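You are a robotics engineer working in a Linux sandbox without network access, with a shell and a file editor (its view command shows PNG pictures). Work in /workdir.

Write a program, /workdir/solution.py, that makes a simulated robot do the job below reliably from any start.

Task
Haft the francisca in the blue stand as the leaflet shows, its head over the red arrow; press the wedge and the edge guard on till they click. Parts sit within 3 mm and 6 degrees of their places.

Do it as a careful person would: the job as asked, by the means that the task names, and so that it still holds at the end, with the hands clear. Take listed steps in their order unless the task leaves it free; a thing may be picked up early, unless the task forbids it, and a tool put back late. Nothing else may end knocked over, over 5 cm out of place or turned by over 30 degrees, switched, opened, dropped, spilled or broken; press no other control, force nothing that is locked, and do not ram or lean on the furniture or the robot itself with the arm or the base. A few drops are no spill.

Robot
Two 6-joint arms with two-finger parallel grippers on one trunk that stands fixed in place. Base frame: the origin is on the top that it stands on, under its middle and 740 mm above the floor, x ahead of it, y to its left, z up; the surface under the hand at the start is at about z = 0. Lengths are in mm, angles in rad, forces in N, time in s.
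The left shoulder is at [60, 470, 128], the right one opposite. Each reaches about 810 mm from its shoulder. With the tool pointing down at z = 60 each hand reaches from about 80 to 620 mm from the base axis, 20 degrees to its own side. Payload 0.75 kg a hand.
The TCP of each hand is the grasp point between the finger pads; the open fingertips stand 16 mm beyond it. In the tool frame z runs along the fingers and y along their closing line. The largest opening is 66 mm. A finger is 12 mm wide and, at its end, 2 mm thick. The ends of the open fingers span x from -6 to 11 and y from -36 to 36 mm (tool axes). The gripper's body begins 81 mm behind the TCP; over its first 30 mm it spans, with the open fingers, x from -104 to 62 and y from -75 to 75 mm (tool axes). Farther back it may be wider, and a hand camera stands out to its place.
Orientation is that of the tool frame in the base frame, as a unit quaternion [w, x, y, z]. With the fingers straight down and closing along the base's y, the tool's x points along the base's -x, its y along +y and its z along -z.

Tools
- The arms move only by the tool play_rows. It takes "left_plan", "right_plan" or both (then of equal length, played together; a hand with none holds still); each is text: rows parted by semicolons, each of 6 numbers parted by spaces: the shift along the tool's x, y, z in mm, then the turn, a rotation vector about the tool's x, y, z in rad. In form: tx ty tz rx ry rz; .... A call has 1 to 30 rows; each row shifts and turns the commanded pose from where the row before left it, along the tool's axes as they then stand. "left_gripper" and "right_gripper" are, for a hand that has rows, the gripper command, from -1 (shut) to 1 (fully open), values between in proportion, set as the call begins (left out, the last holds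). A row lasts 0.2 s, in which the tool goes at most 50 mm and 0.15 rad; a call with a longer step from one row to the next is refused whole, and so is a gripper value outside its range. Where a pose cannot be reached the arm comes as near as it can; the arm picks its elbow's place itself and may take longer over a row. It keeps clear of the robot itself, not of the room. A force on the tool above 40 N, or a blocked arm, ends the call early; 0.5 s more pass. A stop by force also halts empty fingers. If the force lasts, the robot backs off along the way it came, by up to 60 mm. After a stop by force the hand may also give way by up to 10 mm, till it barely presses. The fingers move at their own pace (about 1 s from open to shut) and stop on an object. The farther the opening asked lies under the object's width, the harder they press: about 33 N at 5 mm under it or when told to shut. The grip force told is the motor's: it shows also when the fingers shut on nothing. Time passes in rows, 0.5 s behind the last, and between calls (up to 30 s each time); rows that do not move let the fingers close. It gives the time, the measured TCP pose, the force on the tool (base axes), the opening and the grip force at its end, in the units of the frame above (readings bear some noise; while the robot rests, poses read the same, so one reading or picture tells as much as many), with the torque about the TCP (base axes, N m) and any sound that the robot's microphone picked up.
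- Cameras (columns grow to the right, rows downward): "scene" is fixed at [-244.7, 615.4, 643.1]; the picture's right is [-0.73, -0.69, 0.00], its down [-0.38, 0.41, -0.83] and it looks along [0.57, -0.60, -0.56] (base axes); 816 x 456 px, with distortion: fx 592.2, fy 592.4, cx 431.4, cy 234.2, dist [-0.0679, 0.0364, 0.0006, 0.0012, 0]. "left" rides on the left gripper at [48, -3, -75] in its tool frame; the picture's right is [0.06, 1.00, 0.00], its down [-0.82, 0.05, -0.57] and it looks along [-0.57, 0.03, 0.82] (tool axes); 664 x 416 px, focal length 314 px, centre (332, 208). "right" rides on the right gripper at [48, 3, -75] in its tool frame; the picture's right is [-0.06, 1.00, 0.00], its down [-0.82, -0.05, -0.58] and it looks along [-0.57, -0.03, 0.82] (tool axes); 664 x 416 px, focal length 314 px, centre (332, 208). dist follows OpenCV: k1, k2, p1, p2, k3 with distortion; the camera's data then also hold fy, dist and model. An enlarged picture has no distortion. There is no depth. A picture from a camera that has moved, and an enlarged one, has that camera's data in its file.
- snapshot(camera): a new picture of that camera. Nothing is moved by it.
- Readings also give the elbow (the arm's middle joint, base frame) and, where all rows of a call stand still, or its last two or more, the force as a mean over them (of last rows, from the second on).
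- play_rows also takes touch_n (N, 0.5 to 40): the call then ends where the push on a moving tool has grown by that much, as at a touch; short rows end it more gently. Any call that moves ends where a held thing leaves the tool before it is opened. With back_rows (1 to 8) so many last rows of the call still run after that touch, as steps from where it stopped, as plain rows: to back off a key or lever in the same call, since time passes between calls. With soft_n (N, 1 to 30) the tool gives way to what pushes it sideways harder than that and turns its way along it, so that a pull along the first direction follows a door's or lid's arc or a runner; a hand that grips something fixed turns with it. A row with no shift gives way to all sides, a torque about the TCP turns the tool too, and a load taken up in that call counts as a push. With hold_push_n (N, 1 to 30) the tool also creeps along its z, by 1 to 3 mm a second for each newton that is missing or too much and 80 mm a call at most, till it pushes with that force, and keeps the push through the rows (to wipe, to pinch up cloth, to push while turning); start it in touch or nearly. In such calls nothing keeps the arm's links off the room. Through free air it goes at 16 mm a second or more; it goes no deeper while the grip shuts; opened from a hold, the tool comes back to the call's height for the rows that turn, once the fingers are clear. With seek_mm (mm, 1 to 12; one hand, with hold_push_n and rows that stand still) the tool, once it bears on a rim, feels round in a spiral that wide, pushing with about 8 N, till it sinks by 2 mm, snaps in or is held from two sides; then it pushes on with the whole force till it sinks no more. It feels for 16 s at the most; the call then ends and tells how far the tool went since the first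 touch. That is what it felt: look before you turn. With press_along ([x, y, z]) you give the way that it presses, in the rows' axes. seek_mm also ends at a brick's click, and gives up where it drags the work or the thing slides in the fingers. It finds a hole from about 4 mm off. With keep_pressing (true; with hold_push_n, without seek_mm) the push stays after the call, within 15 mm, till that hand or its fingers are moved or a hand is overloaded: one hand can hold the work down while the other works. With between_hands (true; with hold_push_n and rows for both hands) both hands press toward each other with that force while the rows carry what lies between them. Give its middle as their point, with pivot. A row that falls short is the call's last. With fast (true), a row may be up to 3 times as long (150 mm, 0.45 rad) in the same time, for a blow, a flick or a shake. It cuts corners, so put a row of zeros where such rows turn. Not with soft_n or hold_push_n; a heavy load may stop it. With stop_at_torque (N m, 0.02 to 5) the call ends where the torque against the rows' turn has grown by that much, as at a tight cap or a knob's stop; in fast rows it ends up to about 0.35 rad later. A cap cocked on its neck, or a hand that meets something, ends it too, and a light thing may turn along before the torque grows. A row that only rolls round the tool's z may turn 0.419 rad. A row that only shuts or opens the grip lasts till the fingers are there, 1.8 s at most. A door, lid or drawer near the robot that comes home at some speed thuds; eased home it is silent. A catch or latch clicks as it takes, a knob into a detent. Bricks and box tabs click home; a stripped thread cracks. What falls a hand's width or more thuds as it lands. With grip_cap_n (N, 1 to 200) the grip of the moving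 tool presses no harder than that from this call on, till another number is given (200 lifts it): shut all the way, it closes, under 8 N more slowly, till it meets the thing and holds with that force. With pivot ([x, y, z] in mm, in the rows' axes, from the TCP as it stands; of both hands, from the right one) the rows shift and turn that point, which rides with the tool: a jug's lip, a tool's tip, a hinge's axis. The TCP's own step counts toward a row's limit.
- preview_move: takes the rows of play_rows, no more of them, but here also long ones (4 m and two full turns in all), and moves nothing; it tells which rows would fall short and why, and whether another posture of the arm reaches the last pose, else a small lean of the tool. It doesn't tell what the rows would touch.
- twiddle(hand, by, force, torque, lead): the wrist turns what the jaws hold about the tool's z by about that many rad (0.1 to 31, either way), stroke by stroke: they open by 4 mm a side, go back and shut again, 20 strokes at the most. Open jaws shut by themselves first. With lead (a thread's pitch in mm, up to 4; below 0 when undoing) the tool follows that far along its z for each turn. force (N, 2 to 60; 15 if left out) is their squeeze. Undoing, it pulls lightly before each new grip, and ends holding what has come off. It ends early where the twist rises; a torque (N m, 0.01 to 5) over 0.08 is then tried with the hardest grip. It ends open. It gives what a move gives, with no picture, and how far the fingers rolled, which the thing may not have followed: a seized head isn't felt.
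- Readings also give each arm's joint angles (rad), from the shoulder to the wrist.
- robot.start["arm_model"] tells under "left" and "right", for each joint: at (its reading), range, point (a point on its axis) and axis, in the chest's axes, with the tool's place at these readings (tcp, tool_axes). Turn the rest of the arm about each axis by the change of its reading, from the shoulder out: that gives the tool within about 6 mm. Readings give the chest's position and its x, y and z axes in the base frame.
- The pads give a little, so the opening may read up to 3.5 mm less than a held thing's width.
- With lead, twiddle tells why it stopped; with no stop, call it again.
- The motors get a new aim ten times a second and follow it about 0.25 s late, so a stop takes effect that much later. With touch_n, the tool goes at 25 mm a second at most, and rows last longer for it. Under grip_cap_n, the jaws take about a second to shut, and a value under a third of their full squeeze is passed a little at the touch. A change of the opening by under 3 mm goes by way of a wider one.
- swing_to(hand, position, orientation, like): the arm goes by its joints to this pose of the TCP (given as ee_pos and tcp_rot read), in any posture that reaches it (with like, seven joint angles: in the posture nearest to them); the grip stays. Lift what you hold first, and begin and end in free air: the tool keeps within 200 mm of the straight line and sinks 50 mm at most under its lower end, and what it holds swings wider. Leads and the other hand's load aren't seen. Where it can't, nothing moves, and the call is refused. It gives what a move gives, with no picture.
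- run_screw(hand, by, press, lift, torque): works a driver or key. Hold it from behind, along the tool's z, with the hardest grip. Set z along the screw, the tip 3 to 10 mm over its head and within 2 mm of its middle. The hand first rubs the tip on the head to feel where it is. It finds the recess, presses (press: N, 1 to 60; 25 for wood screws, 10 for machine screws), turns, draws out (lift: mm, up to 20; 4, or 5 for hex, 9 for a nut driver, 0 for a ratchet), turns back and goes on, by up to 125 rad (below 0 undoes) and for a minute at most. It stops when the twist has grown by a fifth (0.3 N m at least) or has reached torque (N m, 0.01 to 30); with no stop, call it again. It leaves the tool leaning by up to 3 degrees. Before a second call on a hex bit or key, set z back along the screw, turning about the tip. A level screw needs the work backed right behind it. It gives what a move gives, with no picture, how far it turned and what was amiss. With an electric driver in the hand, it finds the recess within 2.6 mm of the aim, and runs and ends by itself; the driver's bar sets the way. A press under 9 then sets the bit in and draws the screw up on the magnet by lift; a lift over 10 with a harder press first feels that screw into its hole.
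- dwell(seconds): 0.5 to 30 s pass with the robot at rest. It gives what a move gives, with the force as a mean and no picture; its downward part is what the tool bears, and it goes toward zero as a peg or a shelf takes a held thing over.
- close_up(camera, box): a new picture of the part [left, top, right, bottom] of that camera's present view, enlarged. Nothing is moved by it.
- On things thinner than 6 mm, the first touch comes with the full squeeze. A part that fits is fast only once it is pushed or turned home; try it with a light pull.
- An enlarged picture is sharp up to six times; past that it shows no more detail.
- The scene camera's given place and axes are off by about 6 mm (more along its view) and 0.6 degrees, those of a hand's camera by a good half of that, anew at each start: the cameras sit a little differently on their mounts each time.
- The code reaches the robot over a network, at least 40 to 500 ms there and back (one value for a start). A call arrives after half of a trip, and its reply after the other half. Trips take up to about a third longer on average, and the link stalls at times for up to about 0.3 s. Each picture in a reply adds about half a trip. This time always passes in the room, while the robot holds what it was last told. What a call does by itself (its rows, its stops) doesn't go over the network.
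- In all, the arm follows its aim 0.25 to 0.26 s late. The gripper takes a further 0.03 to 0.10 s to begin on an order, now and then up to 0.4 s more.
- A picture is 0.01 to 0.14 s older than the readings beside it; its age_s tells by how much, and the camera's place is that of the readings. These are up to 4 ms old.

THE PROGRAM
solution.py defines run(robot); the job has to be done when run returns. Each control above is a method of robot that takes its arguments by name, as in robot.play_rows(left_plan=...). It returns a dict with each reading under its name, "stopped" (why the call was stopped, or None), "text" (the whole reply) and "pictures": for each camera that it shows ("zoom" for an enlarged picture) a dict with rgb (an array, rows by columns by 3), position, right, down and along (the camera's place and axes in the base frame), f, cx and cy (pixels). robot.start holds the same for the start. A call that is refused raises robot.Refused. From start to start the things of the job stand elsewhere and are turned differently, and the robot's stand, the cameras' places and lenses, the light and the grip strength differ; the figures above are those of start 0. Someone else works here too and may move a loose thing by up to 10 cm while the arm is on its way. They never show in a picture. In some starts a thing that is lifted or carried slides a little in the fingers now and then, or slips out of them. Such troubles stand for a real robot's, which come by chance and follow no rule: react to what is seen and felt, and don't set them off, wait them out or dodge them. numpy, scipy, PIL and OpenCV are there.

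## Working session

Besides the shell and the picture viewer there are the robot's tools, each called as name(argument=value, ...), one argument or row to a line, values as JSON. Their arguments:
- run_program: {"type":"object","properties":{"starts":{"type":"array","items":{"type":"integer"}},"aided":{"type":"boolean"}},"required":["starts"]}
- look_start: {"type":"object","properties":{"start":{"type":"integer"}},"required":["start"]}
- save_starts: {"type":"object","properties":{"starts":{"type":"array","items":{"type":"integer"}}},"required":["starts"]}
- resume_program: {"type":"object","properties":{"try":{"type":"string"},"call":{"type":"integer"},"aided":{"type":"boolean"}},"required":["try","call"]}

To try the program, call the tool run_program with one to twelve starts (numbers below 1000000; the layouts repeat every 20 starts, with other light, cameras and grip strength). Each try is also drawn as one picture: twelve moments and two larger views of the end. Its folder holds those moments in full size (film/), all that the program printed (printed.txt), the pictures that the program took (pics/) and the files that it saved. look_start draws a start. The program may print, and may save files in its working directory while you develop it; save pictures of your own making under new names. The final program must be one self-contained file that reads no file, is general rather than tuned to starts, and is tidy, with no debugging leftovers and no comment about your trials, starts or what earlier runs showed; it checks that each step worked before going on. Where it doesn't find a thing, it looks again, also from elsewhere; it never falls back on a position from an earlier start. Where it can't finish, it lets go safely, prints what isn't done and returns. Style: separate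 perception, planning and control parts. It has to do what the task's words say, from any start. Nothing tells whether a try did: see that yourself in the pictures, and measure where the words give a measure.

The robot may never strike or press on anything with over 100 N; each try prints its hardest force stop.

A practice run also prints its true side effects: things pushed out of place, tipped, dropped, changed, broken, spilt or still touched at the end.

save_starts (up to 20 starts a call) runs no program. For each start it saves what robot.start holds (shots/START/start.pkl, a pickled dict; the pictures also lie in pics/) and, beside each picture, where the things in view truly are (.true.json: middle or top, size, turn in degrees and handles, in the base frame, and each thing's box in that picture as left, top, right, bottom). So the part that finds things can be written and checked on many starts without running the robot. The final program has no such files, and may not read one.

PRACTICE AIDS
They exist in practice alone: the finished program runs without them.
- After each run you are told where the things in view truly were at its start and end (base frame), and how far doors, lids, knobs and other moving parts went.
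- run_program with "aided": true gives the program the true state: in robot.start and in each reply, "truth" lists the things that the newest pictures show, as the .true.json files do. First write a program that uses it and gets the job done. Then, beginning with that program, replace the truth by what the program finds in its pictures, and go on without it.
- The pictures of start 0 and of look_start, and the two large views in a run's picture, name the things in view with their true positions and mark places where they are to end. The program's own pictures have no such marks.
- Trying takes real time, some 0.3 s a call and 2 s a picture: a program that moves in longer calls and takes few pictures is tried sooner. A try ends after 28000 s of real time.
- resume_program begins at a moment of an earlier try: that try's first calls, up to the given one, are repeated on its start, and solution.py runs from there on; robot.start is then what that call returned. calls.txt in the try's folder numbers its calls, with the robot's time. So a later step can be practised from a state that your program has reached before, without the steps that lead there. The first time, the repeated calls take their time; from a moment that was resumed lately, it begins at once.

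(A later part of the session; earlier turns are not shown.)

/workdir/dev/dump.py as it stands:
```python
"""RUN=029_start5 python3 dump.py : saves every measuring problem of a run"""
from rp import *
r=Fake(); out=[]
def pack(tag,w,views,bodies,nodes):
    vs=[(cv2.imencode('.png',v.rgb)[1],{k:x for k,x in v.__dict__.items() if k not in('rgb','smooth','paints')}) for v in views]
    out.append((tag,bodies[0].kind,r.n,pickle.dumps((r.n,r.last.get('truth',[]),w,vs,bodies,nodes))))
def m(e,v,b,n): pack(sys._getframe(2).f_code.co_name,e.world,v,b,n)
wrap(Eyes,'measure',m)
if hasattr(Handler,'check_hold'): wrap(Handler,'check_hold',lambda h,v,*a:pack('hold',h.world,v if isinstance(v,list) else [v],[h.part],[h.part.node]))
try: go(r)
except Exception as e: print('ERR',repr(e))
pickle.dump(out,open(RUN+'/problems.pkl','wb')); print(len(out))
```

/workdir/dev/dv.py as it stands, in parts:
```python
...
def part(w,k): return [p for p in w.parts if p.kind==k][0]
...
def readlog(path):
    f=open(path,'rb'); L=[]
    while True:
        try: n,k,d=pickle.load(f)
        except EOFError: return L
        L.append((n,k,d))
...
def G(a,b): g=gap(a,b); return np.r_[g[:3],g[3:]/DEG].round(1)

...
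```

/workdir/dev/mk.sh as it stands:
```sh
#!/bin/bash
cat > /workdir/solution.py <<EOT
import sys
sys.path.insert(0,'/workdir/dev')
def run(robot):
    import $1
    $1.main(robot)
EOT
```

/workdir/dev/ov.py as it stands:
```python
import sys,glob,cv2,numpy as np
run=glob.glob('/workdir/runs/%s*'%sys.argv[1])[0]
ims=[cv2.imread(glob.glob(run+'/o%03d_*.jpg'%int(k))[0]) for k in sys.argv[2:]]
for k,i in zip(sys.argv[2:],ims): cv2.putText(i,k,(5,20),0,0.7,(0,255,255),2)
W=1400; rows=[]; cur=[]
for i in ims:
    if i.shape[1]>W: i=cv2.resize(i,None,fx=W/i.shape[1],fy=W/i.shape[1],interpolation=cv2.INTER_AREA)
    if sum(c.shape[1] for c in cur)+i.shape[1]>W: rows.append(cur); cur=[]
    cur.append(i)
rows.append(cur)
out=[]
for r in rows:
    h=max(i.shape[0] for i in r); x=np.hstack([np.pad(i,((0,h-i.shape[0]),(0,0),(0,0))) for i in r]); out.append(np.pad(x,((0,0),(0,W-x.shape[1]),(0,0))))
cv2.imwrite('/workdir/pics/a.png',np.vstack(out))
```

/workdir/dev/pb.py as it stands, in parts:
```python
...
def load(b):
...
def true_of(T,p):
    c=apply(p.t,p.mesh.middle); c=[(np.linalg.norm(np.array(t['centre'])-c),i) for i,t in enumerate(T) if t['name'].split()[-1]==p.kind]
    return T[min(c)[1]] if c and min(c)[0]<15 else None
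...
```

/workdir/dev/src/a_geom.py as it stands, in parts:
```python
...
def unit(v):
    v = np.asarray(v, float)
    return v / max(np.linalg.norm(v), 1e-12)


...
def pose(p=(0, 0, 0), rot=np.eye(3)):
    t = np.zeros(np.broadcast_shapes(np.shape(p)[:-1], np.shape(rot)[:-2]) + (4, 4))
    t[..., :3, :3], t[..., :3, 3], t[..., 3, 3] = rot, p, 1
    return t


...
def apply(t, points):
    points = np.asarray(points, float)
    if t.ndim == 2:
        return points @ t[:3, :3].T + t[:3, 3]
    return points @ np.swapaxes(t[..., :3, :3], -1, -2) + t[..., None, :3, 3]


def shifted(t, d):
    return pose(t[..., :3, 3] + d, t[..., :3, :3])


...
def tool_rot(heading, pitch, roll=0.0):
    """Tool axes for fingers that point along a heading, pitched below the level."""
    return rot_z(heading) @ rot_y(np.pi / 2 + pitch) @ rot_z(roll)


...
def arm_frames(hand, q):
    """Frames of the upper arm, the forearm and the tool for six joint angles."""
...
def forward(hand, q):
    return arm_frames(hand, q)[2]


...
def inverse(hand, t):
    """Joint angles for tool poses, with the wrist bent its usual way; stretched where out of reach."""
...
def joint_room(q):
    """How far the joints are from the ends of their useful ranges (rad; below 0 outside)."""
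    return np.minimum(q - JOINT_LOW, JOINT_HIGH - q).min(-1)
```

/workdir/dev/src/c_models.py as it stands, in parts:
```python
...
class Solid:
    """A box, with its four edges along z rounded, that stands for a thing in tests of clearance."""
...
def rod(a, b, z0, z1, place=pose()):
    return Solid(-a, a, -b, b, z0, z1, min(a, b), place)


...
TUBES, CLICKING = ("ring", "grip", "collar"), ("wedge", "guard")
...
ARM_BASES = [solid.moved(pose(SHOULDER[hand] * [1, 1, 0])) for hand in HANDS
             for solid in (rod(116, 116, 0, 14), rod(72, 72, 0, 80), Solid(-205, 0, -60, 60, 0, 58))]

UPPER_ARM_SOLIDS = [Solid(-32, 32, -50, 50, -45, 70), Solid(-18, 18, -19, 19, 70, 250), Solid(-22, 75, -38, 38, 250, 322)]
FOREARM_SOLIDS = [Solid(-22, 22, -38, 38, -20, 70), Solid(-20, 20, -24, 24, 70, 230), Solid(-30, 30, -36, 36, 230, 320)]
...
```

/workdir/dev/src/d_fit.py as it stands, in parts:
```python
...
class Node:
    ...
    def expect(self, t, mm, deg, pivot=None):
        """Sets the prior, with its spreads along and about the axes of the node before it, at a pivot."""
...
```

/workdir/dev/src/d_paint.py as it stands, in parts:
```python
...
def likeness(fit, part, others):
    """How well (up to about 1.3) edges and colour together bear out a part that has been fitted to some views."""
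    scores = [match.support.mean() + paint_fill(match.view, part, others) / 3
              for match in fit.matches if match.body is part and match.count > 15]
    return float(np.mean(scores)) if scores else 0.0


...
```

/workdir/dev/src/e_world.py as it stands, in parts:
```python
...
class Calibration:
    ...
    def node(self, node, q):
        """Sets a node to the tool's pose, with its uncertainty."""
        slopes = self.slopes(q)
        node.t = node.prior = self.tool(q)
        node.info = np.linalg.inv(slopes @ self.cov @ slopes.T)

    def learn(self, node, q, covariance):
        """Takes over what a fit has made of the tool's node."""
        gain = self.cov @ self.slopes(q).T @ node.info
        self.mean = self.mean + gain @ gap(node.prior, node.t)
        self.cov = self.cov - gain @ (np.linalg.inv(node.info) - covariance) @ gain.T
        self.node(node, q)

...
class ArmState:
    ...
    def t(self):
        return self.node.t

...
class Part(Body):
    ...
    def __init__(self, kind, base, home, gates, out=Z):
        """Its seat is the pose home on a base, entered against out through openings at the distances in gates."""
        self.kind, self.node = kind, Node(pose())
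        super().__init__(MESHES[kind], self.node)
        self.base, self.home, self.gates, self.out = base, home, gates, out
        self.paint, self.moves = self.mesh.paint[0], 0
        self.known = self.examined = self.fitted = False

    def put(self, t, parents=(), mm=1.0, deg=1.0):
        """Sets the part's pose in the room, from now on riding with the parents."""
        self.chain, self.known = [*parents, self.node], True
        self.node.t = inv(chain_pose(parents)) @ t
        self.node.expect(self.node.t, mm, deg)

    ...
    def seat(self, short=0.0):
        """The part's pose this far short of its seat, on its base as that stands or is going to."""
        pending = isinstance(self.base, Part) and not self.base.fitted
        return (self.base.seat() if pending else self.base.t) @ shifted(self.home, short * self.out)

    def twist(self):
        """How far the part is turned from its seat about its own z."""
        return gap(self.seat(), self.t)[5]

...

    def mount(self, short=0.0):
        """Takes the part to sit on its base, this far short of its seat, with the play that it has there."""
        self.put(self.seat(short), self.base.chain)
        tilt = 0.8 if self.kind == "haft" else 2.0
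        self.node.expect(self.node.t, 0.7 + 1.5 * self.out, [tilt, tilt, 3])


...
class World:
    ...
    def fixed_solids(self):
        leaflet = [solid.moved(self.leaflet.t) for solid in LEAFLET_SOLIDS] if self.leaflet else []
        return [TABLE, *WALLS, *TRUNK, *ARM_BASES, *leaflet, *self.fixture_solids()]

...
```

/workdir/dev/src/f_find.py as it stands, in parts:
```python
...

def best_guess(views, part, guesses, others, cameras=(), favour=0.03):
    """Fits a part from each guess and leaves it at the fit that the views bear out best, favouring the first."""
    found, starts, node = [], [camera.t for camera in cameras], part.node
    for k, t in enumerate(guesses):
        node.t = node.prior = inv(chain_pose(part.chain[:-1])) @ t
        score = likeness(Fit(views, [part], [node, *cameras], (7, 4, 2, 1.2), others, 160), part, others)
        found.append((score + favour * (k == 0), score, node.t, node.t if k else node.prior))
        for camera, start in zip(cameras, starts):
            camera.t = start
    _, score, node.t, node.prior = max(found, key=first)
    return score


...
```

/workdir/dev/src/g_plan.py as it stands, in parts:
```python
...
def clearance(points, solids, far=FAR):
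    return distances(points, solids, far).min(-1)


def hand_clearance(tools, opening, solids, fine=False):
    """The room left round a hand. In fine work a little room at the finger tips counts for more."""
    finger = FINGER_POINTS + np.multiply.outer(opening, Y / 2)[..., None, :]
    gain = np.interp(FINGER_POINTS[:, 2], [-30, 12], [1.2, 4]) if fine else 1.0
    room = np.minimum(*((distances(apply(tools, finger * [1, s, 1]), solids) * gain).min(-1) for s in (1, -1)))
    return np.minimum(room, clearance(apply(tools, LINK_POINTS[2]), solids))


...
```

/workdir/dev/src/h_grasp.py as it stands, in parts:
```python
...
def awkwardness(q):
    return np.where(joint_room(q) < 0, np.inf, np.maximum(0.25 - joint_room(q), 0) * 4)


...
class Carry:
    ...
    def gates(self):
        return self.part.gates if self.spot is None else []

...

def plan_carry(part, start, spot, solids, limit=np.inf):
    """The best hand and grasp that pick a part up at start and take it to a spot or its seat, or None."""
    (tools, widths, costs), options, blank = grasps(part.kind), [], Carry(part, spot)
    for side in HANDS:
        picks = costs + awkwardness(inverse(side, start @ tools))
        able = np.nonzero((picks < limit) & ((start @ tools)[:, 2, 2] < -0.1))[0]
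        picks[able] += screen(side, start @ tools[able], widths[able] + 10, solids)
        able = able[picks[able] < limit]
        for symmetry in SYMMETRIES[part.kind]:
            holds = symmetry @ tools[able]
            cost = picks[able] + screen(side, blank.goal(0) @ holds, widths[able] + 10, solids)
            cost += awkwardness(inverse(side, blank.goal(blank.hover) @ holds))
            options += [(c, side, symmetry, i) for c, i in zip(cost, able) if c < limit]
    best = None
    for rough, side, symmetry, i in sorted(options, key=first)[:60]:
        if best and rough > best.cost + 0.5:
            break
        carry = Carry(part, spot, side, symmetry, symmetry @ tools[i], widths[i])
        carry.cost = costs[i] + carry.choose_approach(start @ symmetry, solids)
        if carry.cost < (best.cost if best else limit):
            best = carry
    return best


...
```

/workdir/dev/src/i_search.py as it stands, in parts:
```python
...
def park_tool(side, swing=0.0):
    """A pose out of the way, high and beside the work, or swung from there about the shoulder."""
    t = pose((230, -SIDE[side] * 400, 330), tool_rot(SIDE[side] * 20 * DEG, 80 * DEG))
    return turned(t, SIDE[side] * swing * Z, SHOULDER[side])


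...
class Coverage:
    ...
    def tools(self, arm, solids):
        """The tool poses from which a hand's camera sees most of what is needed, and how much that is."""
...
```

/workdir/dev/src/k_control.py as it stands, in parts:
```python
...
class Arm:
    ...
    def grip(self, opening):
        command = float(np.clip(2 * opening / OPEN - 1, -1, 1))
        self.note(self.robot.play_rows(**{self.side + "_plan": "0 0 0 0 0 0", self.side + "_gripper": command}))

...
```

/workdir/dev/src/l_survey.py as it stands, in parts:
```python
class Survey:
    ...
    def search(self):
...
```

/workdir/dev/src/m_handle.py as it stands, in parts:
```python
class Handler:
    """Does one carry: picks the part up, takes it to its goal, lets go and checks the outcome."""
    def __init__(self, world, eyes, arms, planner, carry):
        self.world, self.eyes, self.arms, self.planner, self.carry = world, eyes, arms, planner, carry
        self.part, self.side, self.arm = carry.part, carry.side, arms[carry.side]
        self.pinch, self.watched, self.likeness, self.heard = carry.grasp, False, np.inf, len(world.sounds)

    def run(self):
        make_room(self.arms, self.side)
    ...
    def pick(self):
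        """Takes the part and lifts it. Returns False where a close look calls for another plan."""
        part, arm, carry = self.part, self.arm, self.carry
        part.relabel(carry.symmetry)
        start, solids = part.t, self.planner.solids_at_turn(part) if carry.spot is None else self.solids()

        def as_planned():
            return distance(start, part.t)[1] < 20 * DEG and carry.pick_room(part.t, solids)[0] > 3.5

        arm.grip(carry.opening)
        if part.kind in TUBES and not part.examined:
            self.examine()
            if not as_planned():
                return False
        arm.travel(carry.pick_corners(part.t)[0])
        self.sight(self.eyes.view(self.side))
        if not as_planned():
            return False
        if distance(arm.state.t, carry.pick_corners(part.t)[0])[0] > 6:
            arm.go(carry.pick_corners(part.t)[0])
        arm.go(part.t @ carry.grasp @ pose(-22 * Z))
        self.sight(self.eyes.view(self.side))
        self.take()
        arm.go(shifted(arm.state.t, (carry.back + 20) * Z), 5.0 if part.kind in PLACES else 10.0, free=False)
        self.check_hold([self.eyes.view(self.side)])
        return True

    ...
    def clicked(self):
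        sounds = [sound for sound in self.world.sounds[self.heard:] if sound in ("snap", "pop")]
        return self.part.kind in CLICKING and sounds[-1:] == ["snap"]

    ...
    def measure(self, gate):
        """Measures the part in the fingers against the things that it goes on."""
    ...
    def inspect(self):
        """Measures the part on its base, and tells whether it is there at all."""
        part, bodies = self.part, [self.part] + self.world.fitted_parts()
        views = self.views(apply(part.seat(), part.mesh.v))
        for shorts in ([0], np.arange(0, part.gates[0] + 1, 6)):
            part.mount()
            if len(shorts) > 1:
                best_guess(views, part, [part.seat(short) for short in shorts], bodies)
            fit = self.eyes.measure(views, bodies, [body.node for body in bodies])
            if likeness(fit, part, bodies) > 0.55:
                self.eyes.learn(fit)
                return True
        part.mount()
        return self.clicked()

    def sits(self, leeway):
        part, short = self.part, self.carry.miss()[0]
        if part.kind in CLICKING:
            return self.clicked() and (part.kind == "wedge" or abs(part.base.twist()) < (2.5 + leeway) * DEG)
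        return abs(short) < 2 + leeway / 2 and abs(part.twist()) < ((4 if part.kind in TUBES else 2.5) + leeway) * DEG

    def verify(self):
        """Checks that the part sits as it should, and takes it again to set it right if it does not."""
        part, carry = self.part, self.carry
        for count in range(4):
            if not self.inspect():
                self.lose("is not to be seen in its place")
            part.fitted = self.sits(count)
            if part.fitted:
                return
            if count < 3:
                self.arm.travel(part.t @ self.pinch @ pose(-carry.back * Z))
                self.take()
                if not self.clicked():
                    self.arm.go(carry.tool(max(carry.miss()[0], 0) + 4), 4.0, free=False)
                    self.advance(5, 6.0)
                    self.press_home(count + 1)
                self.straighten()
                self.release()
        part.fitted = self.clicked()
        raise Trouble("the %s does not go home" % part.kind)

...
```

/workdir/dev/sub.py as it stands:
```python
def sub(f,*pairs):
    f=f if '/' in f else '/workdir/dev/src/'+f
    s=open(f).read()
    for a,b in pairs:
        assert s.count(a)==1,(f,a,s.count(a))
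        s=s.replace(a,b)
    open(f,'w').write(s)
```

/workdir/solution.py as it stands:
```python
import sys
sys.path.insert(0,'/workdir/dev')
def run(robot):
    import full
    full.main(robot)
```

```bash
cd /workdir/dev; sed -n '222,234p' ../runs/030_start43/dev.txt | cut -c1-150; python3 ov.py 030_start43 56 58 47; python3 - <<'E'
from dv import *
L=readlog('/workdir/runs/030_start43/log.pkl')
for i in (313,315,317,318):
    n,k,d=L[i]; print(i,n,k if len(str(k))<300 else str(k)[:300]); print([l for l in d['text'].split('\n') if 'right_joint' in l or 'reach' in l or 'right_ee' in l])
E
```

```text
CARRY guard right cost 0.2 spot None w 15 open 37 back 50 grasp [-7.5  0.   4.5] call 309 t None
  travel left [227. 402. 330.] err 3.3 call 310
  travel right [ 132. -307.   62.] err 4.1 call 313
   fit 49 guard [0.77] E[-1.7  1.6 -0.5] y0 t0/0 L 1.10 arm 0.9/0.3
   fit 50 guard [0.82] E[-0.7  1.3 -0.5] y0 t0/0 L 1.15 arm 0.6/0.2
  !! TROUBLE the right arm was stopped: out of reach call 318
STATE 9 call 320
CARRY guard right cost 0.2 spot None w 15 open 37 back 50 grasp [-7.5  0.   4.5] call 320 t 745.7
  travel right [ 132. -302.   57.] err 3.0 call 323
   fit 51 guard [0.83] E[-1.7  1.5 -0.5] y0 t0/0 L 1.16 arm 0.8/0.3
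   fit 52 guard [0.83] E[-0.5  1.4 -0.5] y0 t0/0 L 1.16 arm 0.2/0.2
  take [ 0.2  0.5 -0.5 -0.1  0.2  0. ] width 14.0
   hold 53 1.1 [-0.2 -0.3  0.4 -0.  -0.9 -0.1] 14.0 E[-1.4  1.   0.3] y0 t1/0
313 play_rows {'right_plan': '10.23984 1.04041 9.99412 -0.04332 0.04947 0.07947;9.88750 0.41066 9.66680 -0.04218 0.05069 0.08024;12.67857 -0.08316 12.23999 -0.05442 0.06941 0.10798;8.93607 -0.81839 8.83104 -0.03949 0.05338 0.08160;8.48769 -1.25456 8.44753 -0.03826 0.05448 0.08200;8.03324 -1.62649 8.05149 -0.03702
['right_ee_pos: [133.4, -308.9, 59.6]', 'right_joint angles: [0.688, -0.119, 0.0, 2.456, 0.419, 1.285, 0.504]']
315 play_rows {'right_plan': '0.35474 0.83740 18.40444 0.00283 -0.00156 -0.00143;-0.12420 0.61984 11.82917 0.00202 -0.00133 -0.00002;0.00000 -0.00000 0.00000 0.00000 0.00000 0.00000;0.00000 -0.00000 0.00000 0.00000 0.00000 0.00000'}
['right_ee_pos: [115.5, -305.7, 33.9]', 'right_joint angles: [0.752, -0.068, 0.0, 2.524, 0.463, 1.162, 0.497]']
317 play_rows {'right_plan': '-0.61981 -0.01445 10.21099 -0.00228 -0.00232 -0.00175;-0.42313 0.02823 3.55692 -0.00045 -0.00081 -0.00049;0.00000 0.00000 0.00000 0.00000 -0.00000 0.00000;0.00000 0.00000 0.00000 0.00000 -0.00000 0.00000'}
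['right_ee_pos: [109.0, -305.9, 22.6]', 'right_joint angles: [0.777, -0.045, 0.0, 2.553, 0.483, 1.101, 0.483]']
318 play_rows {'right_plan': '-0.04548 0.78500 8.61104 -0.00156 0.00404 -0.00037;0.00000 -0.00000 0.00000 0.00000 -0.00000 0.00000;0.00000 -0.00000 0.00000 0.00000 -0.00000 0.00000'}
['right_ee_pos: [106.1, -305.5, 18.5]', 'right_joint angles: [0.782, -0.033, 0.0, 2.564, 0.497, 1.082, 0.475]', "right hand out of reach, approached as far as the arm can: row 1 (row 1: the arm would meet the robot's body; short by 5.0 mm and 0.0 rad)"]
```

View /workdir/pics/a.png

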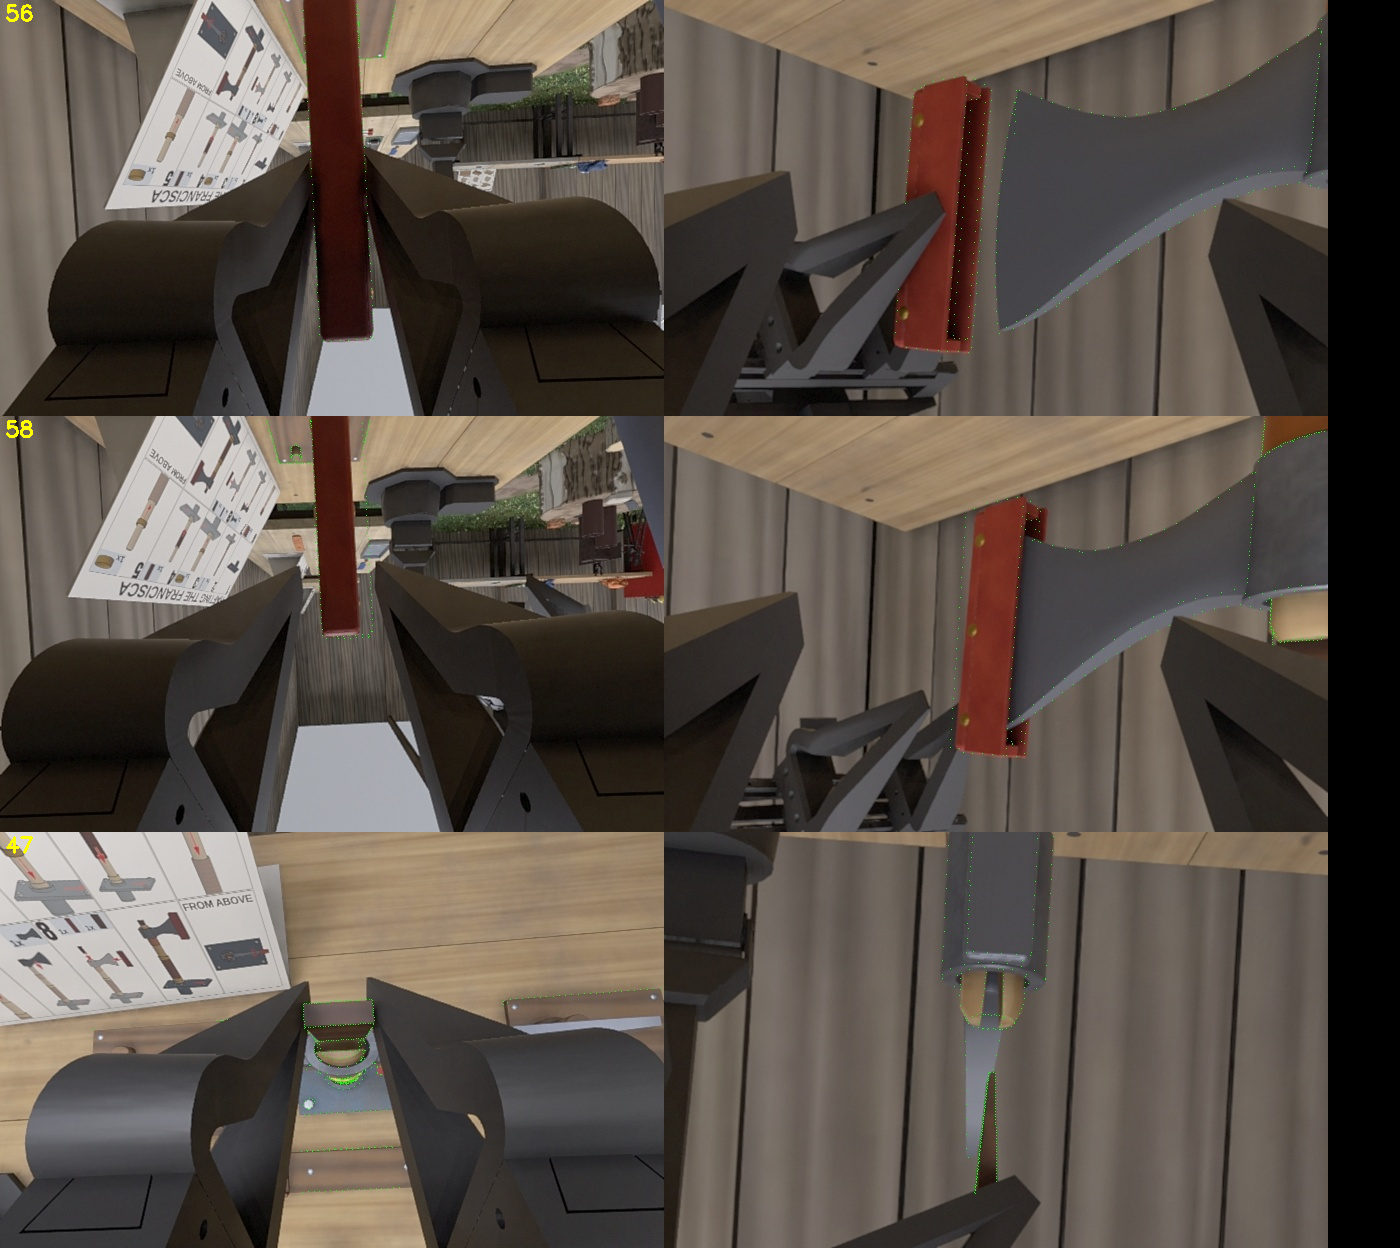

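```bash
cd /workdir/dev; cat > e21.py <<'E'
from dv import *
def main(robot):
    out=[]
    for side in ('right',):
        q=inverse(side,park_tool(side)); t0=forward(side,q); x,y,z,w=Rotation.from_matrix(t0[:3,:3]).as_quat()
        robot.swing_to(hand=side,position=t0[:3,3].tolist(),orientation=[w,x,y,z],like=[*q[:2].tolist(),0.0,*q[2:].tolist()])
        for op in (37,):
            robot.play_rows(**{side+'_plan':'0 0 0 0 0 0',side+'_gripper':2*op/66-1})
            cases=[]
            for hd in (0,45,75,110):
                for pitch in (80,100,125,145):
                    for roll in (0,80,-150):
                        for z in (15,45):
                            d=rot_z(hd*DEG)@X; R=tool_rot(hd*DEG,pitch*DEG,roll*DEG)
                            cases.append([pose(SHOULDER[side]*[1,1,0]+d*r+z*Z,R) for r in np.arange(270,100,-7)])
            for a in (-80,-45,0):
                for hd,pitch in ((100,90),(100,60),(60,60),(150,110)):
                    for roll in (0,80,-80):
                        d=rot_z(a*DEG)@X; R=tool_rot(hd*DEG,pitch*DEG,roll*DEG)
                        cases.append([pose(d*r+15*Z,R) for r in np.arange(230,60,-7)])
            for ts in cases:
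                if joint_room(inverse(side,ts[0]))<0: continue
                way=[t0,shifted(ts[0],150*Z),*ts]
                rows=';'.join(' '.join('%.4f'%v for v in gap(a,b)) for a,b in zip(way,way[1:]))
                try: r=robot.preview_move(**{side+'_plan':rows}); out.append((side,op,ts,r['text']))
                except robot.Refused as e: out.append((side,op,ts,'REF '+str(e)))
    pickle.dump(out,open('prev.pkl','wb')); print(len(out)); print(out[0][3][:600])
E
./mk.sh e21
```

```text
(no output)
```

run_program(
  starts=[3],
  aided=true,
)

```text
start 3: the program ran to its end; ended at 30 s after 126 calls; force stops 0; side effects: none; picture: runs/031_start3/film.png
truly, at the start (base frame, mm): short hickory haft middle [145.0, -46.0, 25.0], turned 0.0 degrees; brass grip ring middle [404.0, -132.0, 7.0], turned -31.0 degrees; leather grip middle [355.0, -48.0, 45.0], turned 3.0 degrees; brass grip ring middle [123.0, 197.0, 7.0], turned 158.0 degrees; copper collar middle [58.0, 182.0, 14.0], turned 43.0 degrees; blunt francisca head middle [300.0, -324.0, 73.0], turned 91.0 degrees; walnut wedge middle [214.0, -275.0, 32.0], turned -90.0 degrees; red leather edge guard middle [97.0, -302.0, 14.0], turned -6.0 degrees; leaflet middle [469.0, 259.0, 133.0], turned -87.0 degrees
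truly, at the end (base frame, mm): short hickory haft middle [145.0, -46.0, 25.0], turned 0.0 degrees; brass grip ring middle [404.0, -132.0, 7.0], turned -31.0 degrees; leather grip middle [355.0, -48.0, 45.0], turned 3.0 degrees; brass grip ring middle [123.0, 197.0, 7.0], turned 158.0 degrees; copper collar middle [58.0, 182.0, 14.0], turned 43.0 degrees; blunt francisca head middle [300.0, -324.0, 73.0], turned 91.0 degrees; walnut wedge middle [214.0, -275.0, 32.0], turned -90.0 degrees; red leather edge guard middle [97.0, -302.0, 14.0], turned -6.0 degrees; leaflet middle [469.0, 259.0, 133.0], turned -87.0 degrees
124
right hand would fall short: row 15, 16, 17, 18, 19, 20, 21, 22, 23, 24, 25, 26 (row 15: the arm would meet the robot's body; short by 4.0 mm and 0.0 rad; no clear posture reaches the last pose from here)
```

```bash
cd /workdir/dev; ./mk.sh full; cat > t45.py <<'E'
from dv import *
for side,op,ts,txt in pickle.load(open('/workdir/runs/031_start3/prev.pkl','rb')):
    m=re.search(r'row (\d+): ([^;]*); short by ([\d.]+)',txt)
    if not m: print('-',txt[:60]); continue
    k=int(m[1])-3
    if k<0 or 'body' not in m[2]: continue
    d=unit(ts[1][:3,3]-ts[0][:3,3]); t=shifted(ts[k],-d*float(m[3])); q=inverse(side,t)[None]
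    f=lambda S:float(hand_clearance(t[None],op,S)[0])
    tip=apply(t,[0,0,0])
    FAR=99.
    fp=np.vstack([apply(t,(FINGER_POINTS+[0,op/2,0])*[1,s,1]) for s in(1,-1)]); gp=apply(t,LINK_POINTS[2])
    up,fo,_=arm_frames(side,q[0])
    print('k%2d'%k,tip.round(),'r %.0f'%np.linalg.norm((tip-SHOULDER[side])[:2]),'z',t[:3,2].round(1),'q',q[0,[2,4]].round(2),'plate',*['%.0f/%.0f'%(clearance(fp,S,99.),clearance(gp,S,99.)) for S in(ARM_BASES[3:4],ARM_BASES[4:5],TRUNK)],'upper %.0f'%clearance(apply(inv(up),np.vstack([fp,gp])),UPPER_ARM_SOLIDS,199.))
E
python3 t45.py | awk '!/^-/' | head -90
```

```text
k12 [ 250. -470.   15.] r 190 z [ 0.2  0.  -1. ] q [2.75 0.58] plate 56/58 79/41 99/99 upper 65
k18 [ 212. -470.   45.] r 152 z [ 0.2  0.  -1. ] q [2.79 0.83] plate 34/88 43/22 99/99 upper 22
k10 [ 265. -470.   15.] r 205 z [ 0.2  0.  -1. ] q [2.7  0.57] plate 49/67 74/42 99/99 upper 66
k15 [ 232. -470.   45.] r 172 z [ 0.2  0.  -1. ] q [2.74 0.78] plate 38/97 46/33 99/99 upper 29
k13 [ 244. -470.   15.] r 184 z [ 0.2  0.  -1. ] q [2.77 0.59] plate 42/70 61/16 99/99 upper 22
k15 [ 231. -470.   45.] r 171 z [ 0.2  0.  -1. ] q [2.74 0.79] plate 47/99 49/46 99/99 upper 14
k20 [ 197. -470.   15.] r 137 z [-0.2  0.  -1. ] q [2.7  0.92] plate 11/74 44/20 99/99 upper 42
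k21 [ 192. -470.   45.] r 132 z [-0.2  0.  -1. ] q [2.66 1.08] plate 18/99 43/45 99/99 upper 40
k17 [ 216. -470.   15.] r 156 z [-0.2  0.  -1. ] q [2.64 0.91] plate 14/81 46/36 99/99 upper 53
k18 [ 212. -470.   45.] r 152 z [-0.2  0.  -1. ] q [2.6  1.06] plate 23/99 45/61 99/99 upper 54
k17 [ 214. -470.   15.] r 154 z [-0.2  0.  -1. ] q [2.64 0.91] plate 22/89 49/51 99/99 upper 40
k18 [ 211. -470.   45.] r 151 z [-0.2  0.  -1. ] q [2.6  1.07] plate 28/99 51/71 99/99 upper 45
k22 [ 182. -470.   15.] r 122 z [-0.6  0.  -0.8] q [2.52 1.21] plate -7/78 35/47 99/99 upper 78
k20 [ 195. -470.   45.] r 135 z [-0.6  0.  -0.8] q [2.44 1.35] plate 21/99 48/77 99/99 upper 90
k20 [ 197. -470.   15.] r 137 z [-0.6  0.  -0.8] q [2.46 1.23] plate -2/83 39/67 99/99 upper 87
k19 [ 201. -470.   45.] r 141 z [-0.6  0.  -0.8] q [2.42 1.35] plate 28/99 43/92 99/99 upper 88
k20 [ 195. -470.   15.] r 135 z [-0.6  0.  -0.8] q [2.47 1.22] plate 2/89 46/77 99/99 upper 77
k20 [ 198. -470.   45.] r 138 z [-0.6  0.  -0.8] q [2.43 1.35] plate 23/99 49/96 99/99 upper 83
k23 [ 177. -470.   15.] r 117 z [-0.8  0.  -0.6] q [2.38 1.43] plate -6/77 29/70 99/99 upper 103
k20 [ 194. -470.   15.] r 134 z [-0.8  0.  -0.6] q [2.31 1.46] plate 7/86 37/95 99/99 upper 107
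k21 [ 189. -470.   15.] r 129 z [-0.8  0.  -0.6] q [2.33 1.45] plate -2/86 39/99 99/99 upper 106
k12 [ 199. -331.   15.] r 196 z [ 0.1  0.1 -1. ] q [2.73 0.58] plate 60/58 85/47 99/99 upper 72
k18 [ 168. -362.   45.] r 153 z [ 0.1  0.1 -1. ] q [2.79 0.83] plate 35/88 44/23 99/99 upper 23
k 9 [ 211. -319.   15.] r 214 z [ 0.1  0.1 -1. ] q [2.67 0.57] plate 57/67 83/51 99/99 upper 76
k14 [ 185. -345.   45.] r 177 z [ 0.1  0.1 -1. ] q [2.73 0.77] plate 42/97 50/34 99/99 upper 35
k13 [ 190. -340.   15.] r 184 z [ 0.1  0.1 -1. ] q [2.77 0.59] plate 42/70 61/16 99/99 upper 22
k15 [ 182. -348.   45.] r 173 z [ 0.1  0.1 -1. ] q [2.74 0.78] plate 49/99 51/46 99/99 upper 16
k19 [ 160. -370.   15.] r 141 z [-0.1 -0.1 -1. ] q [2.69 0.92] plate 15/75 48/23 99/99 upper 47
k20 [ 155. -375.   45.] r 135 z [-0.1 -0.1 -1. ] q [2.65 1.08] plate 19/99 46/46 99/99 upper 43
k17 [ 174. -356.   15.] r 161 z [-0.1 -0.1 -1. ] q [2.62 0.91] plate 19/83 51/39 99/99 upper 59
k17 [ 172. -358.   45.] r 159 z [-0.1 -0.1 -1. ] q [2.58 1.06] plate 27/99 52/63 99/99 upper 62
k17 [ 172. -358.   15.] r 158 z [-0.1 -0.1 -1. ] q [2.63 0.91] plate 26/90 53/52 99/99 upper 44
k18 [ 168. -362.   45.] r 153 z [-0.1 -0.1 -1. ] q [2.6  1.06] plate 30/99 53/72 99/99 upper 47
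k21 [ 149. -381.   15.] r 126 z [-0.4 -0.4 -0.8] q [2.5  1.21] plate -5/79 39/50 99/99 upper 82
k20 [ 158. -372.   45.] r 139 z [-0.4 -0.4 -0.8] q [2.43 1.35] plate 23/99 52/80 99/99 upper 94
k19 [ 163. -367.   15.] r 145 z [-0.4 -0.4 -0.8] q [2.44 1.23] plate 3/88 47/73 99/99 upper 94
k18 [ 166. -364.   45.] r 150 z [-0.4 -0.4 -0.8] q [2.39 1.36] plate 30/99 52/97 99/99 upper 97
k20 [ 159. -371.   15.] r 140 z [-0.4 -0.4 -0.8] q [2.45 1.23] plate 7/94 51/82 99/99 upper 81
k19 [ 162. -368.   45.] r 144 z [-0.4 -0.4 -0.8] q [2.41 1.36] plate 26/99 55/99 99/99 upper 88
k22 [ 146. -384.   15.] r 121 z [-0.6 -0.6 -0.6] q [2.36 1.44] plate -5/79 32/74 99/99 upper 106
k19 [ 160. -370.   15.] r 142 z [-0.6 -0.6 -0.6] q [2.28 1.48] plate 7/93 45/99 99/99 upper 114
k20 [ 154. -376.   15.] r 133 z [-0.6 -0.6 -0.6] q [2.32 1.46] plate 0/90 43/99 99/99 upper 109
k13 [ 108. -292.   15.] r 184 z [ 0.   0.2 -1. ] q [2.77 0.59] plate 53/58 74/35 99/99 upper 58
k19 [  98. -328.   45.] r 147 z [ 0.   0.2 -1. ] q [2.81 0.85] plate 30/88 38/22 99/99 upper 17
k11 [ 112. -278.   15.] r 199 z [ 0.   0.2 -1. ] q [2.72 0.57] plate 44/67 68/36 99/99 upper 59
k15 [ 104. -307.   45.] r 169 z [ 0.   0.2 -1. ] q [2.75 0.79] plate 36/97 43/32 99/99 upper 26
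k21 [  94. -342.   15.] r 132 z [-0.  -0.2 -1. ] q [2.71 0.92] plate 6/74 39/17 99/99 upper 36
k21 [  93. -348.   45.] r 126 z [-0.  -0.2 -1. ] q [2.68 1.09] plate 17/99 38/44 99/99 upper 34
k18 [  99. -324.   15.] r 151 z [-0.  -0.2 -1. ] q [2.65 0.91] plate 9/79 41/33 99/99 upper 48
k18 [  98. -327.   45.] r 148 z [-0.  -0.2 -1. ] q [2.61 1.07] plate 21/99 41/60 99/99 upper 50
k23 [  90. -357.   15.] r 117 z [-0.1 -0.6 -0.8] q [2.54 1.2 ] plate -7/76 30/43 99/99 upper 72
k21 [  93. -345.   45.] r 129 z [-0.1 -0.6 -0.8] q [2.46 1.35] plate 18/99 42/73 99/99 upper 85
k21 [  94. -343.   15.] r 131 z [-0.1 -0.6 -0.8] q [2.49 1.22] plate -2/80 33/62 99/99 upper 81
k20 [  95. -339.   45.] r 136 z [-0.1 -0.6 -0.8] q [2.44 1.35] plate 26/99 38/89 99/99 upper 82
k21 [  93. -345.   15.] r 129 z [-0.2 -0.8 -0.6] q [2.33 1.45] plate 7/82 32/91 99/99 upper 102
k11 [  -7. -285.   15.] r 197 z [-0.1  0.2 -1. ] q [2.73 0.58] plate 61/58 86/48 99/99 upper 73
k18 [   7. -325.   45.] r 154 z [-0.1  0.2 -1. ] q [2.79 0.83] plate 36/88 45/23 99/99 upper 24
k 9 [ -13. -271.   15.] r 212 z [-0.1  0.2 -1. ] q [2.68 0.57] plate 55/67 81/49 99/99 upper 74
k14 [  -1. -303.   45.] r 178 z [-0.1  0.2 -1. ] q [2.73 0.77] plate 43/97 51/35 99/99 upper 36
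k20 [  13. -341.   15.] r 137 z [ 0.1 -0.2 -1. ] q [2.7  0.92] plate 11/74 44/20 99/99 upper 42
k21 [  15. -346.   45.] r 132 z [ 0.1 -0.2 -1. ] q [2.66 1.08] plate 18/99 43/45 99/99 upper 40
k17 [   5. -320.   15.] r 160 z [ 0.1 -0.2 -1. ] q [2.62 0.91] plate 18/83 50/38 99/99 upper 58
k17 [   5. -320.   45.] r 160 z [ 0.1 -0.2 -1. ] q [2.58 1.06] plate 28/99 52/64 99/99 upper 63
k22 [  18. -354.   15.] r 123 z [ 0.2 -0.5 -0.8] q [2.51 1.21] plate -7/78 36/47 99/99 upper 79
k20 [  13. -342.   45.] r 136 z [ 0.2 -0.5 -0.8] q [2.44 1.35] plate 22/99 49/78 99/99 upper 91
k19 [  10. -334.   15.] r 145 z [ 0.2 -0.5 -0.8] q [2.44 1.23] plate 3/88 47/73 99/99 upper 94
k18 [   9. -329.   45.] r 150 z [ 0.2 -0.5 -0.8] q [2.39 1.36] plate 30/99 52/97 99/99 upper 97
k23 [  20. -359.   15.] r 118 z [ 0.3 -0.8 -0.6] q [2.37 1.43] plate -5/77 30/71 99/99 upper 104
k19 [  11. -337.   15.] r 142 z [ 0.3 -0.8 -0.6] q [2.28 1.48] plate 7/93 45/99 99/99 upper 114
k14 [  24. -137.   15.] r 335 z [-0.  0. -1.] q [2.12 0.85] plate 99/99 99/99 68/12 upper 199
k17 [  20. -115.   15.] r 357 z [-0.  0. -1.] q [2.04 0.88] plate 99/99 99/99 26/-1 upper 199
k17 [  20. -116.   15.] r 356 z [-0.  0. -1.] q [2.04 0.88] plate 99/99 99/99 27/5 upper 199
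k22 [ 14. -79.  15.] r 394 z [ 0.3  0.4 -0.9] q [2.21 0.52] plate 99/99 99/99 11/22 upper 199
k22 [ 14. -82.  15.] r 391 z [ 0.3  0.4 -0.9] q [2.22 0.52] plate 99/99 99/99 14/28 upper 199
k16 [  22. -124.   15.] r 348 z [ 0.3 -0.2 -0.9] q [1.9  1.16] plate 99/99 99/99 18/-6 upper 199
k12 [  27. -154.   15.] r 318 z [ 0.3 -0.2 -0.9] q [2.03 1.11] plate 99/99 99/99 59/-2 upper 199
k20 [ 68. -68.  15.] r 402 z [-0.  0. -1.] q [1.85 0.95] plate 99/99 99/99 14/11 upper 199
k18 [ 78. -78.  15.] r 393 z [-0.  0. -1.] q [1.89 0.93] plate 99/99 99/99 13/-4 upper 199
k19 [ 71. -71.  15.] r 399 z [-0.  0. -1.] q [1.86 0.94] plate 99/99 99/99 10/7 upper 199
k22 [ 57. -57.  15.] r 413 z [-0.1  0.5 -0.9] q [2.22 0.24] plate 99/99 99/99 13/27 upper 199
k21 [ 63. -63.  15.] r 407 z [-0.1  0.5 -0.9] q [2.25 0.24] plate 99/99 99/99 13/24 upper 199
k 8 [ 129. -129.   15.] r 348 z [ 0.3 -0.2 -0.9] q [1.97 1.07] plate 99/99 99/99 84/4 upper 199
k14 [ 98. -98.  15.] r 374 z [ 0.3 -0.2 -0.9] q [1.84 1.14] plate 99/99 99/99 24/-6 upper 199
k17 [117.   0.  15.] r 473 z [-0.  0. -1.] q [1.5  1.09] plate 99/99 99/99 26/2 upper 199
k20 [96.  0. 15.] r 471 z [-0.  0. -1.] q [1.51 1.09] plate 99/99 99/99 16/-5 upper 199
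k15 [130.   0.  15.] r 475 z [-0.  0. -1.] q [1.49 1.1 ] plate 99/99 99/99 60/9 upper 199
k20 [100.   0.  15.] r 472 z [-0.1  0.5 -0.9] q [1.98 0.36] plate 99/99 99/99 14/-1 upper 199
k22 [83.  0. 15.] r 471 z [-0.1  0.5 -0.9] q [1.99 0.34] plate 99/99 99/99 7/8 upper 199
k23 [73.  0. 15.] r 470 z [-0.1  0.5 -0.9] q [1.99 0.33] plate 99/99 99/99 14/5 upper 199
k15 [132.   0.  15.] r 475 z [ 0.3  0.4 -0.9] q [1.95 0.43] plate 99/99 99/99 21/-4 upper 199
```

```bash
cd /workdir/dev; python3 - <<'E'
from sub import sub
sub('c_models.py',('''UPPER_ARM_SOLIDS = [''','''ARM_KEEP_OUTS = [rod(118, 118, 0, 95, pose(SHOULDER[hand] * [1, 1, 0])) for hand in HANDS]

UPPER_ARM_SOLIDS = ['''),('''Solid(-205, 0, -60, 60, 0, 58))]

''','''Solid(-205, 0, -60, 60, 0, 58))]
'''))
sub('e_world.py',('*ARM_BASES, *leaflet','*ARM_BASES, *ARM_KEEP_OUTS, *leaflet'),
('self.paint, self.moves = self.mesh.paint[0], 0','self.paint, self.moves, self.failed_picks = self.mesh.paint[0], 0, []'),
('''        tilt = 0.8 if self.kind == "haft" else 2.0
        self.node.expect(self.node.t, 0.7 + 1.5 * self.out, [tilt, tilt, 3])
''','''        tilt = 0.8 if self.kind in ("haft", *CLICKING) else 2.0
        self.node.expect(self.node.t, 0.7 + 1.5 * self.out, [tilt, tilt, 0.8 if self.kind in CLICKING else 3])

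    def accept(self):
        """Takes the part to be fitted. How an oval is turned shows too poorly from the side to be measured anew."""
        self.fitted = True
        if self.kind in ("haft", *TUBES):
            self.node.info = self.node.info + np.diag([0, 0, 0, 0, 0, 1 / (0.7 * DEG) ** 2])
            self.node.prior = self.node.prior @ pose(rot=rot_z(self.twist()))
'''),('''    def mount(self, short=0.0):
        """Takes the part to sit on its base, this far short of its seat, with the play that it has there."""
        self.put(self.seat(short), self.base.chain)
''','''    def mount(self):
        """Takes the part to sit on its base, with the play that it has there."""
        self.put(self.seat(), self.base.chain)
'''))
sub('f_find.py',('''def best_guess(''','''def misfits(part):
    """The poses that a part may have on its base: caught on the way in, or the guard swung with the head."""
    if part.kind == "guard":
        return [part.base.t @ pose(rot=rot_z(a * DEG)) @ part.home for a in (0, 2, -2, 4, -4, 6, -6, 9, -9)]
    return [part.seat(short) for short in np.arange(0, part.gates[0] + 1, 8)]


def best_guess('''))
s=open('src/m_handle.py').read()
i=s.index('        for shorts in ([0]'); j=s.index('    def sits')
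s=s[:i]+'''        part.mount()
        self.eyes.measure(views, bodies[1:], [])
        best_guess(views, part, misfits(part), bodies, favour=0.05)
        if part.kind == "guard":
            part.base.node.t = part.base.node.t @ part.node.prior @ inv(part.home)
            part.mount()
        fit = self.eyes.measure(views, bodies, [body.node for body in bodies])
        if likeness(fit, part, bodies) > 0.55:
            self.eyes.learn(fit)
            return True
        part.mount()
        return self.clicked()

'''+s[j:]
s=s.replace('''            part.fitted = self.sits(count)
            if part.fitted:
                return
''','''            if self.sits(count):
                return part.accept()
''').replace('''        part, arm, carry = self.part, self.arm, self.carry
        if arm.state.held:
            arm.grip(0)
''','''        part, arm, carry = self.part, self.arm, self.carry
        part.failed_picks += self.picks
        self.picks = []
        if arm.state.held:
            arm.grip(0)
''').replace('''np.inf, len(world.sounds)
''','''np.inf, len(world.sounds)
        self.picks = [(carry.side, carry.part.t @ carry.symmetry @ carry.grasp)]
''')
open('src/m_handle.py','w').write(s)
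sub('h_grasp.py',('''        picks = costs + awkwardness(inverse(side, start @ tools))
''','''        picks = costs + awkwardness(inverse(side, start @ tools)) + distrust(part, side, start @ tools)
'''),('''carry.cost = costs[i] + carry.choose''','''carry.cost = costs[i] + distrust(part, side, start @ tools[i]) + carry.choose'''),
('''def plan_carry(''','''def distrust(part, side, tools):
    """The cost of picking a part up much as in a carry that has failed."""
    return sum(1.5 * ((tools[..., :3, :3] * tool[:3, :3]).sum((-2, -1)) > 2.85)
               * (np.linalg.norm(tools[..., :3, 3] - tool[:3, 3], axis=-1) < 35)
               for hand, tool in part.failed_picks if hand == side)


def plan_carry('''))
E
cat t30.py; cat > t46.py <<'E'
from pb import *
import types
for run in sys.argv[1:]:
  for d in pickle.load(open(f'/workdir/runs/{run}/problems.pkl','rb')):
    if d[0]!='inspect': continue
    n,T,w,e,views,bodies,nodes=load(d[3]); p=bodies[0]
    h=Handler.__new__(Handler); h.world=w; h.eyes=e; h.part=p; h.views=lambda pts:views; h.clicked=lambda:False; t0=time.time()
    ok=h.inspect(); t=true_of(T,p)
    print(d[1],d[2],ok,G(p.seat(),p.t),'E',(apply(p.t,p.mesh.middle)-t['centre']).round(1) if t else None,'head %.1f'%(w.parts[5].twist()/DEG) if p.kind=='guard' else '','%.1fs'%(time.time()-t0))
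E
sed -i "s/^def m(e,v,b,n): pack/def m(e,v,b,n):\n    if n: pack/" dump.py; (RUN=030_start43 python3 dump.py &  RUN=030_start45 python3 dump.py; wait) 2>&1 | tail -4;  python3 t46.py 030_start43 029_start5 > a.txt & python3 t46.py 030_start45 029_start37 > b.txt; wait; cat a.txt b.txt
```

```text
from dv import *
hp=lambda t:(round(np.arctan2(t[1,2],t[0,2])/DEG),round(-np.arcsin(t[2,2])/DEG))
for s in map(int,sys.argv[1:]):
    st=pickle.load(open(f'../shots/{s}/start.pkl','rb')); w=World(st,st['pictures']); from_truth(w,full(s)); pl=Planner(w); t0=time.time(); log=[]
    def do(c):
        p=c.part; log.append('%s%s %s %.1f'%(p.kind,'' if c.spot is None else '>'+str(P(c.spot).round().astype(int)),c.side[0],c.cost))
        if c.spot is None: p.put(p.seat()); p.fitted=True
        else: p.put(c.spot); p.moves+=1
    for p in w.parts:
        pl.choose_ring(p)
        for k in range(5):
            c=pl.next_carry(p)
            if c is None: log.append('!!'+p.kind); break
            if c.spot is None: break
            do(c)
    log.append('|')
    for p in w.parts:
        while not p.fitted:
            c=pl.next_carry(p)
            if c is None: log.append('!!'+p.kind); p.put(p.seat()); p.fitted=True; break
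            do(c)
    print(s,round(time.time()-t0),'; '.join(log),flush=True)
70
Trouble: the right arm was stopped: out of reach
The francisca is hafted.
78
haft 70 True [-0.1 -0.1  0.4  0.1 -0.3  0.3] E [-0.5  1.3  0.4]  1.3s
ring 114 True [ 0.   0.  -0.4 -2.2  1.1 -0.7] E [-0.1  0.4 -0.5]  1.6s
grip 160 True [-0.1  0.2  1.6  0.  -0.   0.9] E [-0.4  0.1  0.8]  1.9s
ring 214 True [ 0.1  0.6  0.4  1.2 -1.5 -4. ] E [0.3 0.1 0.9]  1.4s
collar 250 True [ 0.2  0.3 -0.4 -1.2 -0.4 -0.2] E [-0.4  1.1  1.1]  1.2s
head 280 True [-1.   0.7 -0.3  1.   1.5 -0.1] E [-0.2  0.5  0.6]  2.1s
wedge 309 True [ 0.   0.  -0.7  0.2 -0.1 -0.1] E [0.3 1.2 0.2]  2.1s
guard 358 True [ 1.   0.8 -0.5  2.6  0.8  0.1] E [-0.2 -0.2  0.6] head 0.5 1.9s
haft 73 True [-1.4 -0.  -0.5  0.4  0.4  1. ] E [-0.3 -2.8 -0.5]  1.2s
ring 118 True [ 0.2 -0.1 -0.  -2.8  0.1 -0.3] E [ 0.3 -3.1  0.1]  1.8s
grip 177 True [-0.7  0.1  1.4 -0.4  1.4 -0.8] E [ 0.8 -2.7  1.2]  2.1s
ring 220 True [ 0.2  0.2 -0.6  1.4  0.9  5.8] E [ 0.7 -3.1  0.3]  1.7s
ring 234 True [ 0.1  0.7 -0.8  1.7  1.1  3.5] E [ 1.  -3.   0.2]  2.0s
collar 283 True [ 0.5 -0.1 -0.  -0.4 -0.5 -0.9] E [ 0.4 -3.5  1.1]  1.9s
head 311 True [-0.8 -0.1  0.2  0.5  1.1  1. ] E [ 0.7 -3.5  1.1]  2.6s
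wedge 338 True [ 0.4  0.3 -0.5  0.2 -0.2 -0.1] E [ 1.3 -3.4 -0.2]  1.4s
guard 384 False [ 0.  0.  0.  0. -0.  0.] E None head -1.0 1.4s
guard 384 False [-0.  0.  0.  0.  0.  0.] E None head 0.6 1.4s
guard 488 True [ 0.3 -0.4  1.  -0.3 -0.6  0.2] E [ 0.  -4.9 -0.2] head 3.1 1.4s
haft 80 True [ 0.3 -0.2  0.5  0.1  0.5  1.2] E [ 0.3 -1.9  0.5]  1.2s
ring 125 True [ 0.3 -0.2  0.  -2.  -0.2  0. ] E [ 0.  -0.3 -0.1]  1.6s
grip 175 True [-0.1  0.8  0.7  0.3 -0.   0.8] E [ 1.4 -0.3  0.6]  1.9s
ring 214 True [ 0.5  0.4  0.2 -1.1 -0.8  1. ] E [ 0.3 -0.3  0.6]  1.3s
collar 247 True [ 0.4  0.3 -0.5 -1.  -0.3 -0.2] E [ 0.4 -0.2  0.1]  1.1s
head 279 True [-0.3  0.3 -0.   0.1  1.6 -0.8] E [ 1.4 -0.9  0.5]  2.1s
wedge 306 True [ 0.   0.3 -0.7  0.1  0.3 -0.1] E [ 2.  -0.3 -0.5]  1.7s
guard 338 True [-0.3  0.6  0.3  0.9  0.3 -0.3] E [-1.  -0.3  0.3] head -0.9 2.1s
haft 67 True [-1.  -0.2 -0.6  0.3  0.4  0.1] E [-1.7  0.9 -0.6]  1.2s
ring 128 True [ 0.5  0.1  0.2 -2.  -0.  -0.4] E [-1.2  1.8  0. ]  1.7s
grip 168 True [-0.1  0.6  0.2  0.1 -0.1 -0.7] E [-0.6  1.2  0.1]  2.1s
ring 211 True [ 0.6  0.1  0.1 -1.  -0.4  2.5] E [-1.2  0.2  0.7]  1.5s
collar 245 True [ 0.4  0.2 -0.3 -0.1 -0.5 -1.1] E [-0.7  0.7  0.6]  1.4s
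head 277 True [-0.6  0.1  0.2  0.6  1.1  0. ] E [-0.4  0.1 -0.1]  2.2s
wedge 303 True [ 0.5  0.  -0.4 -0.1 -0.2 -0.1] E [-0.5 -0.1  0.8]  1.9s
guard 333 True [ 0.5  0.4  0.1  2.   0.  -0.1] E [ 0.4  0.3 -0.1] head -0.4 2.4s
```

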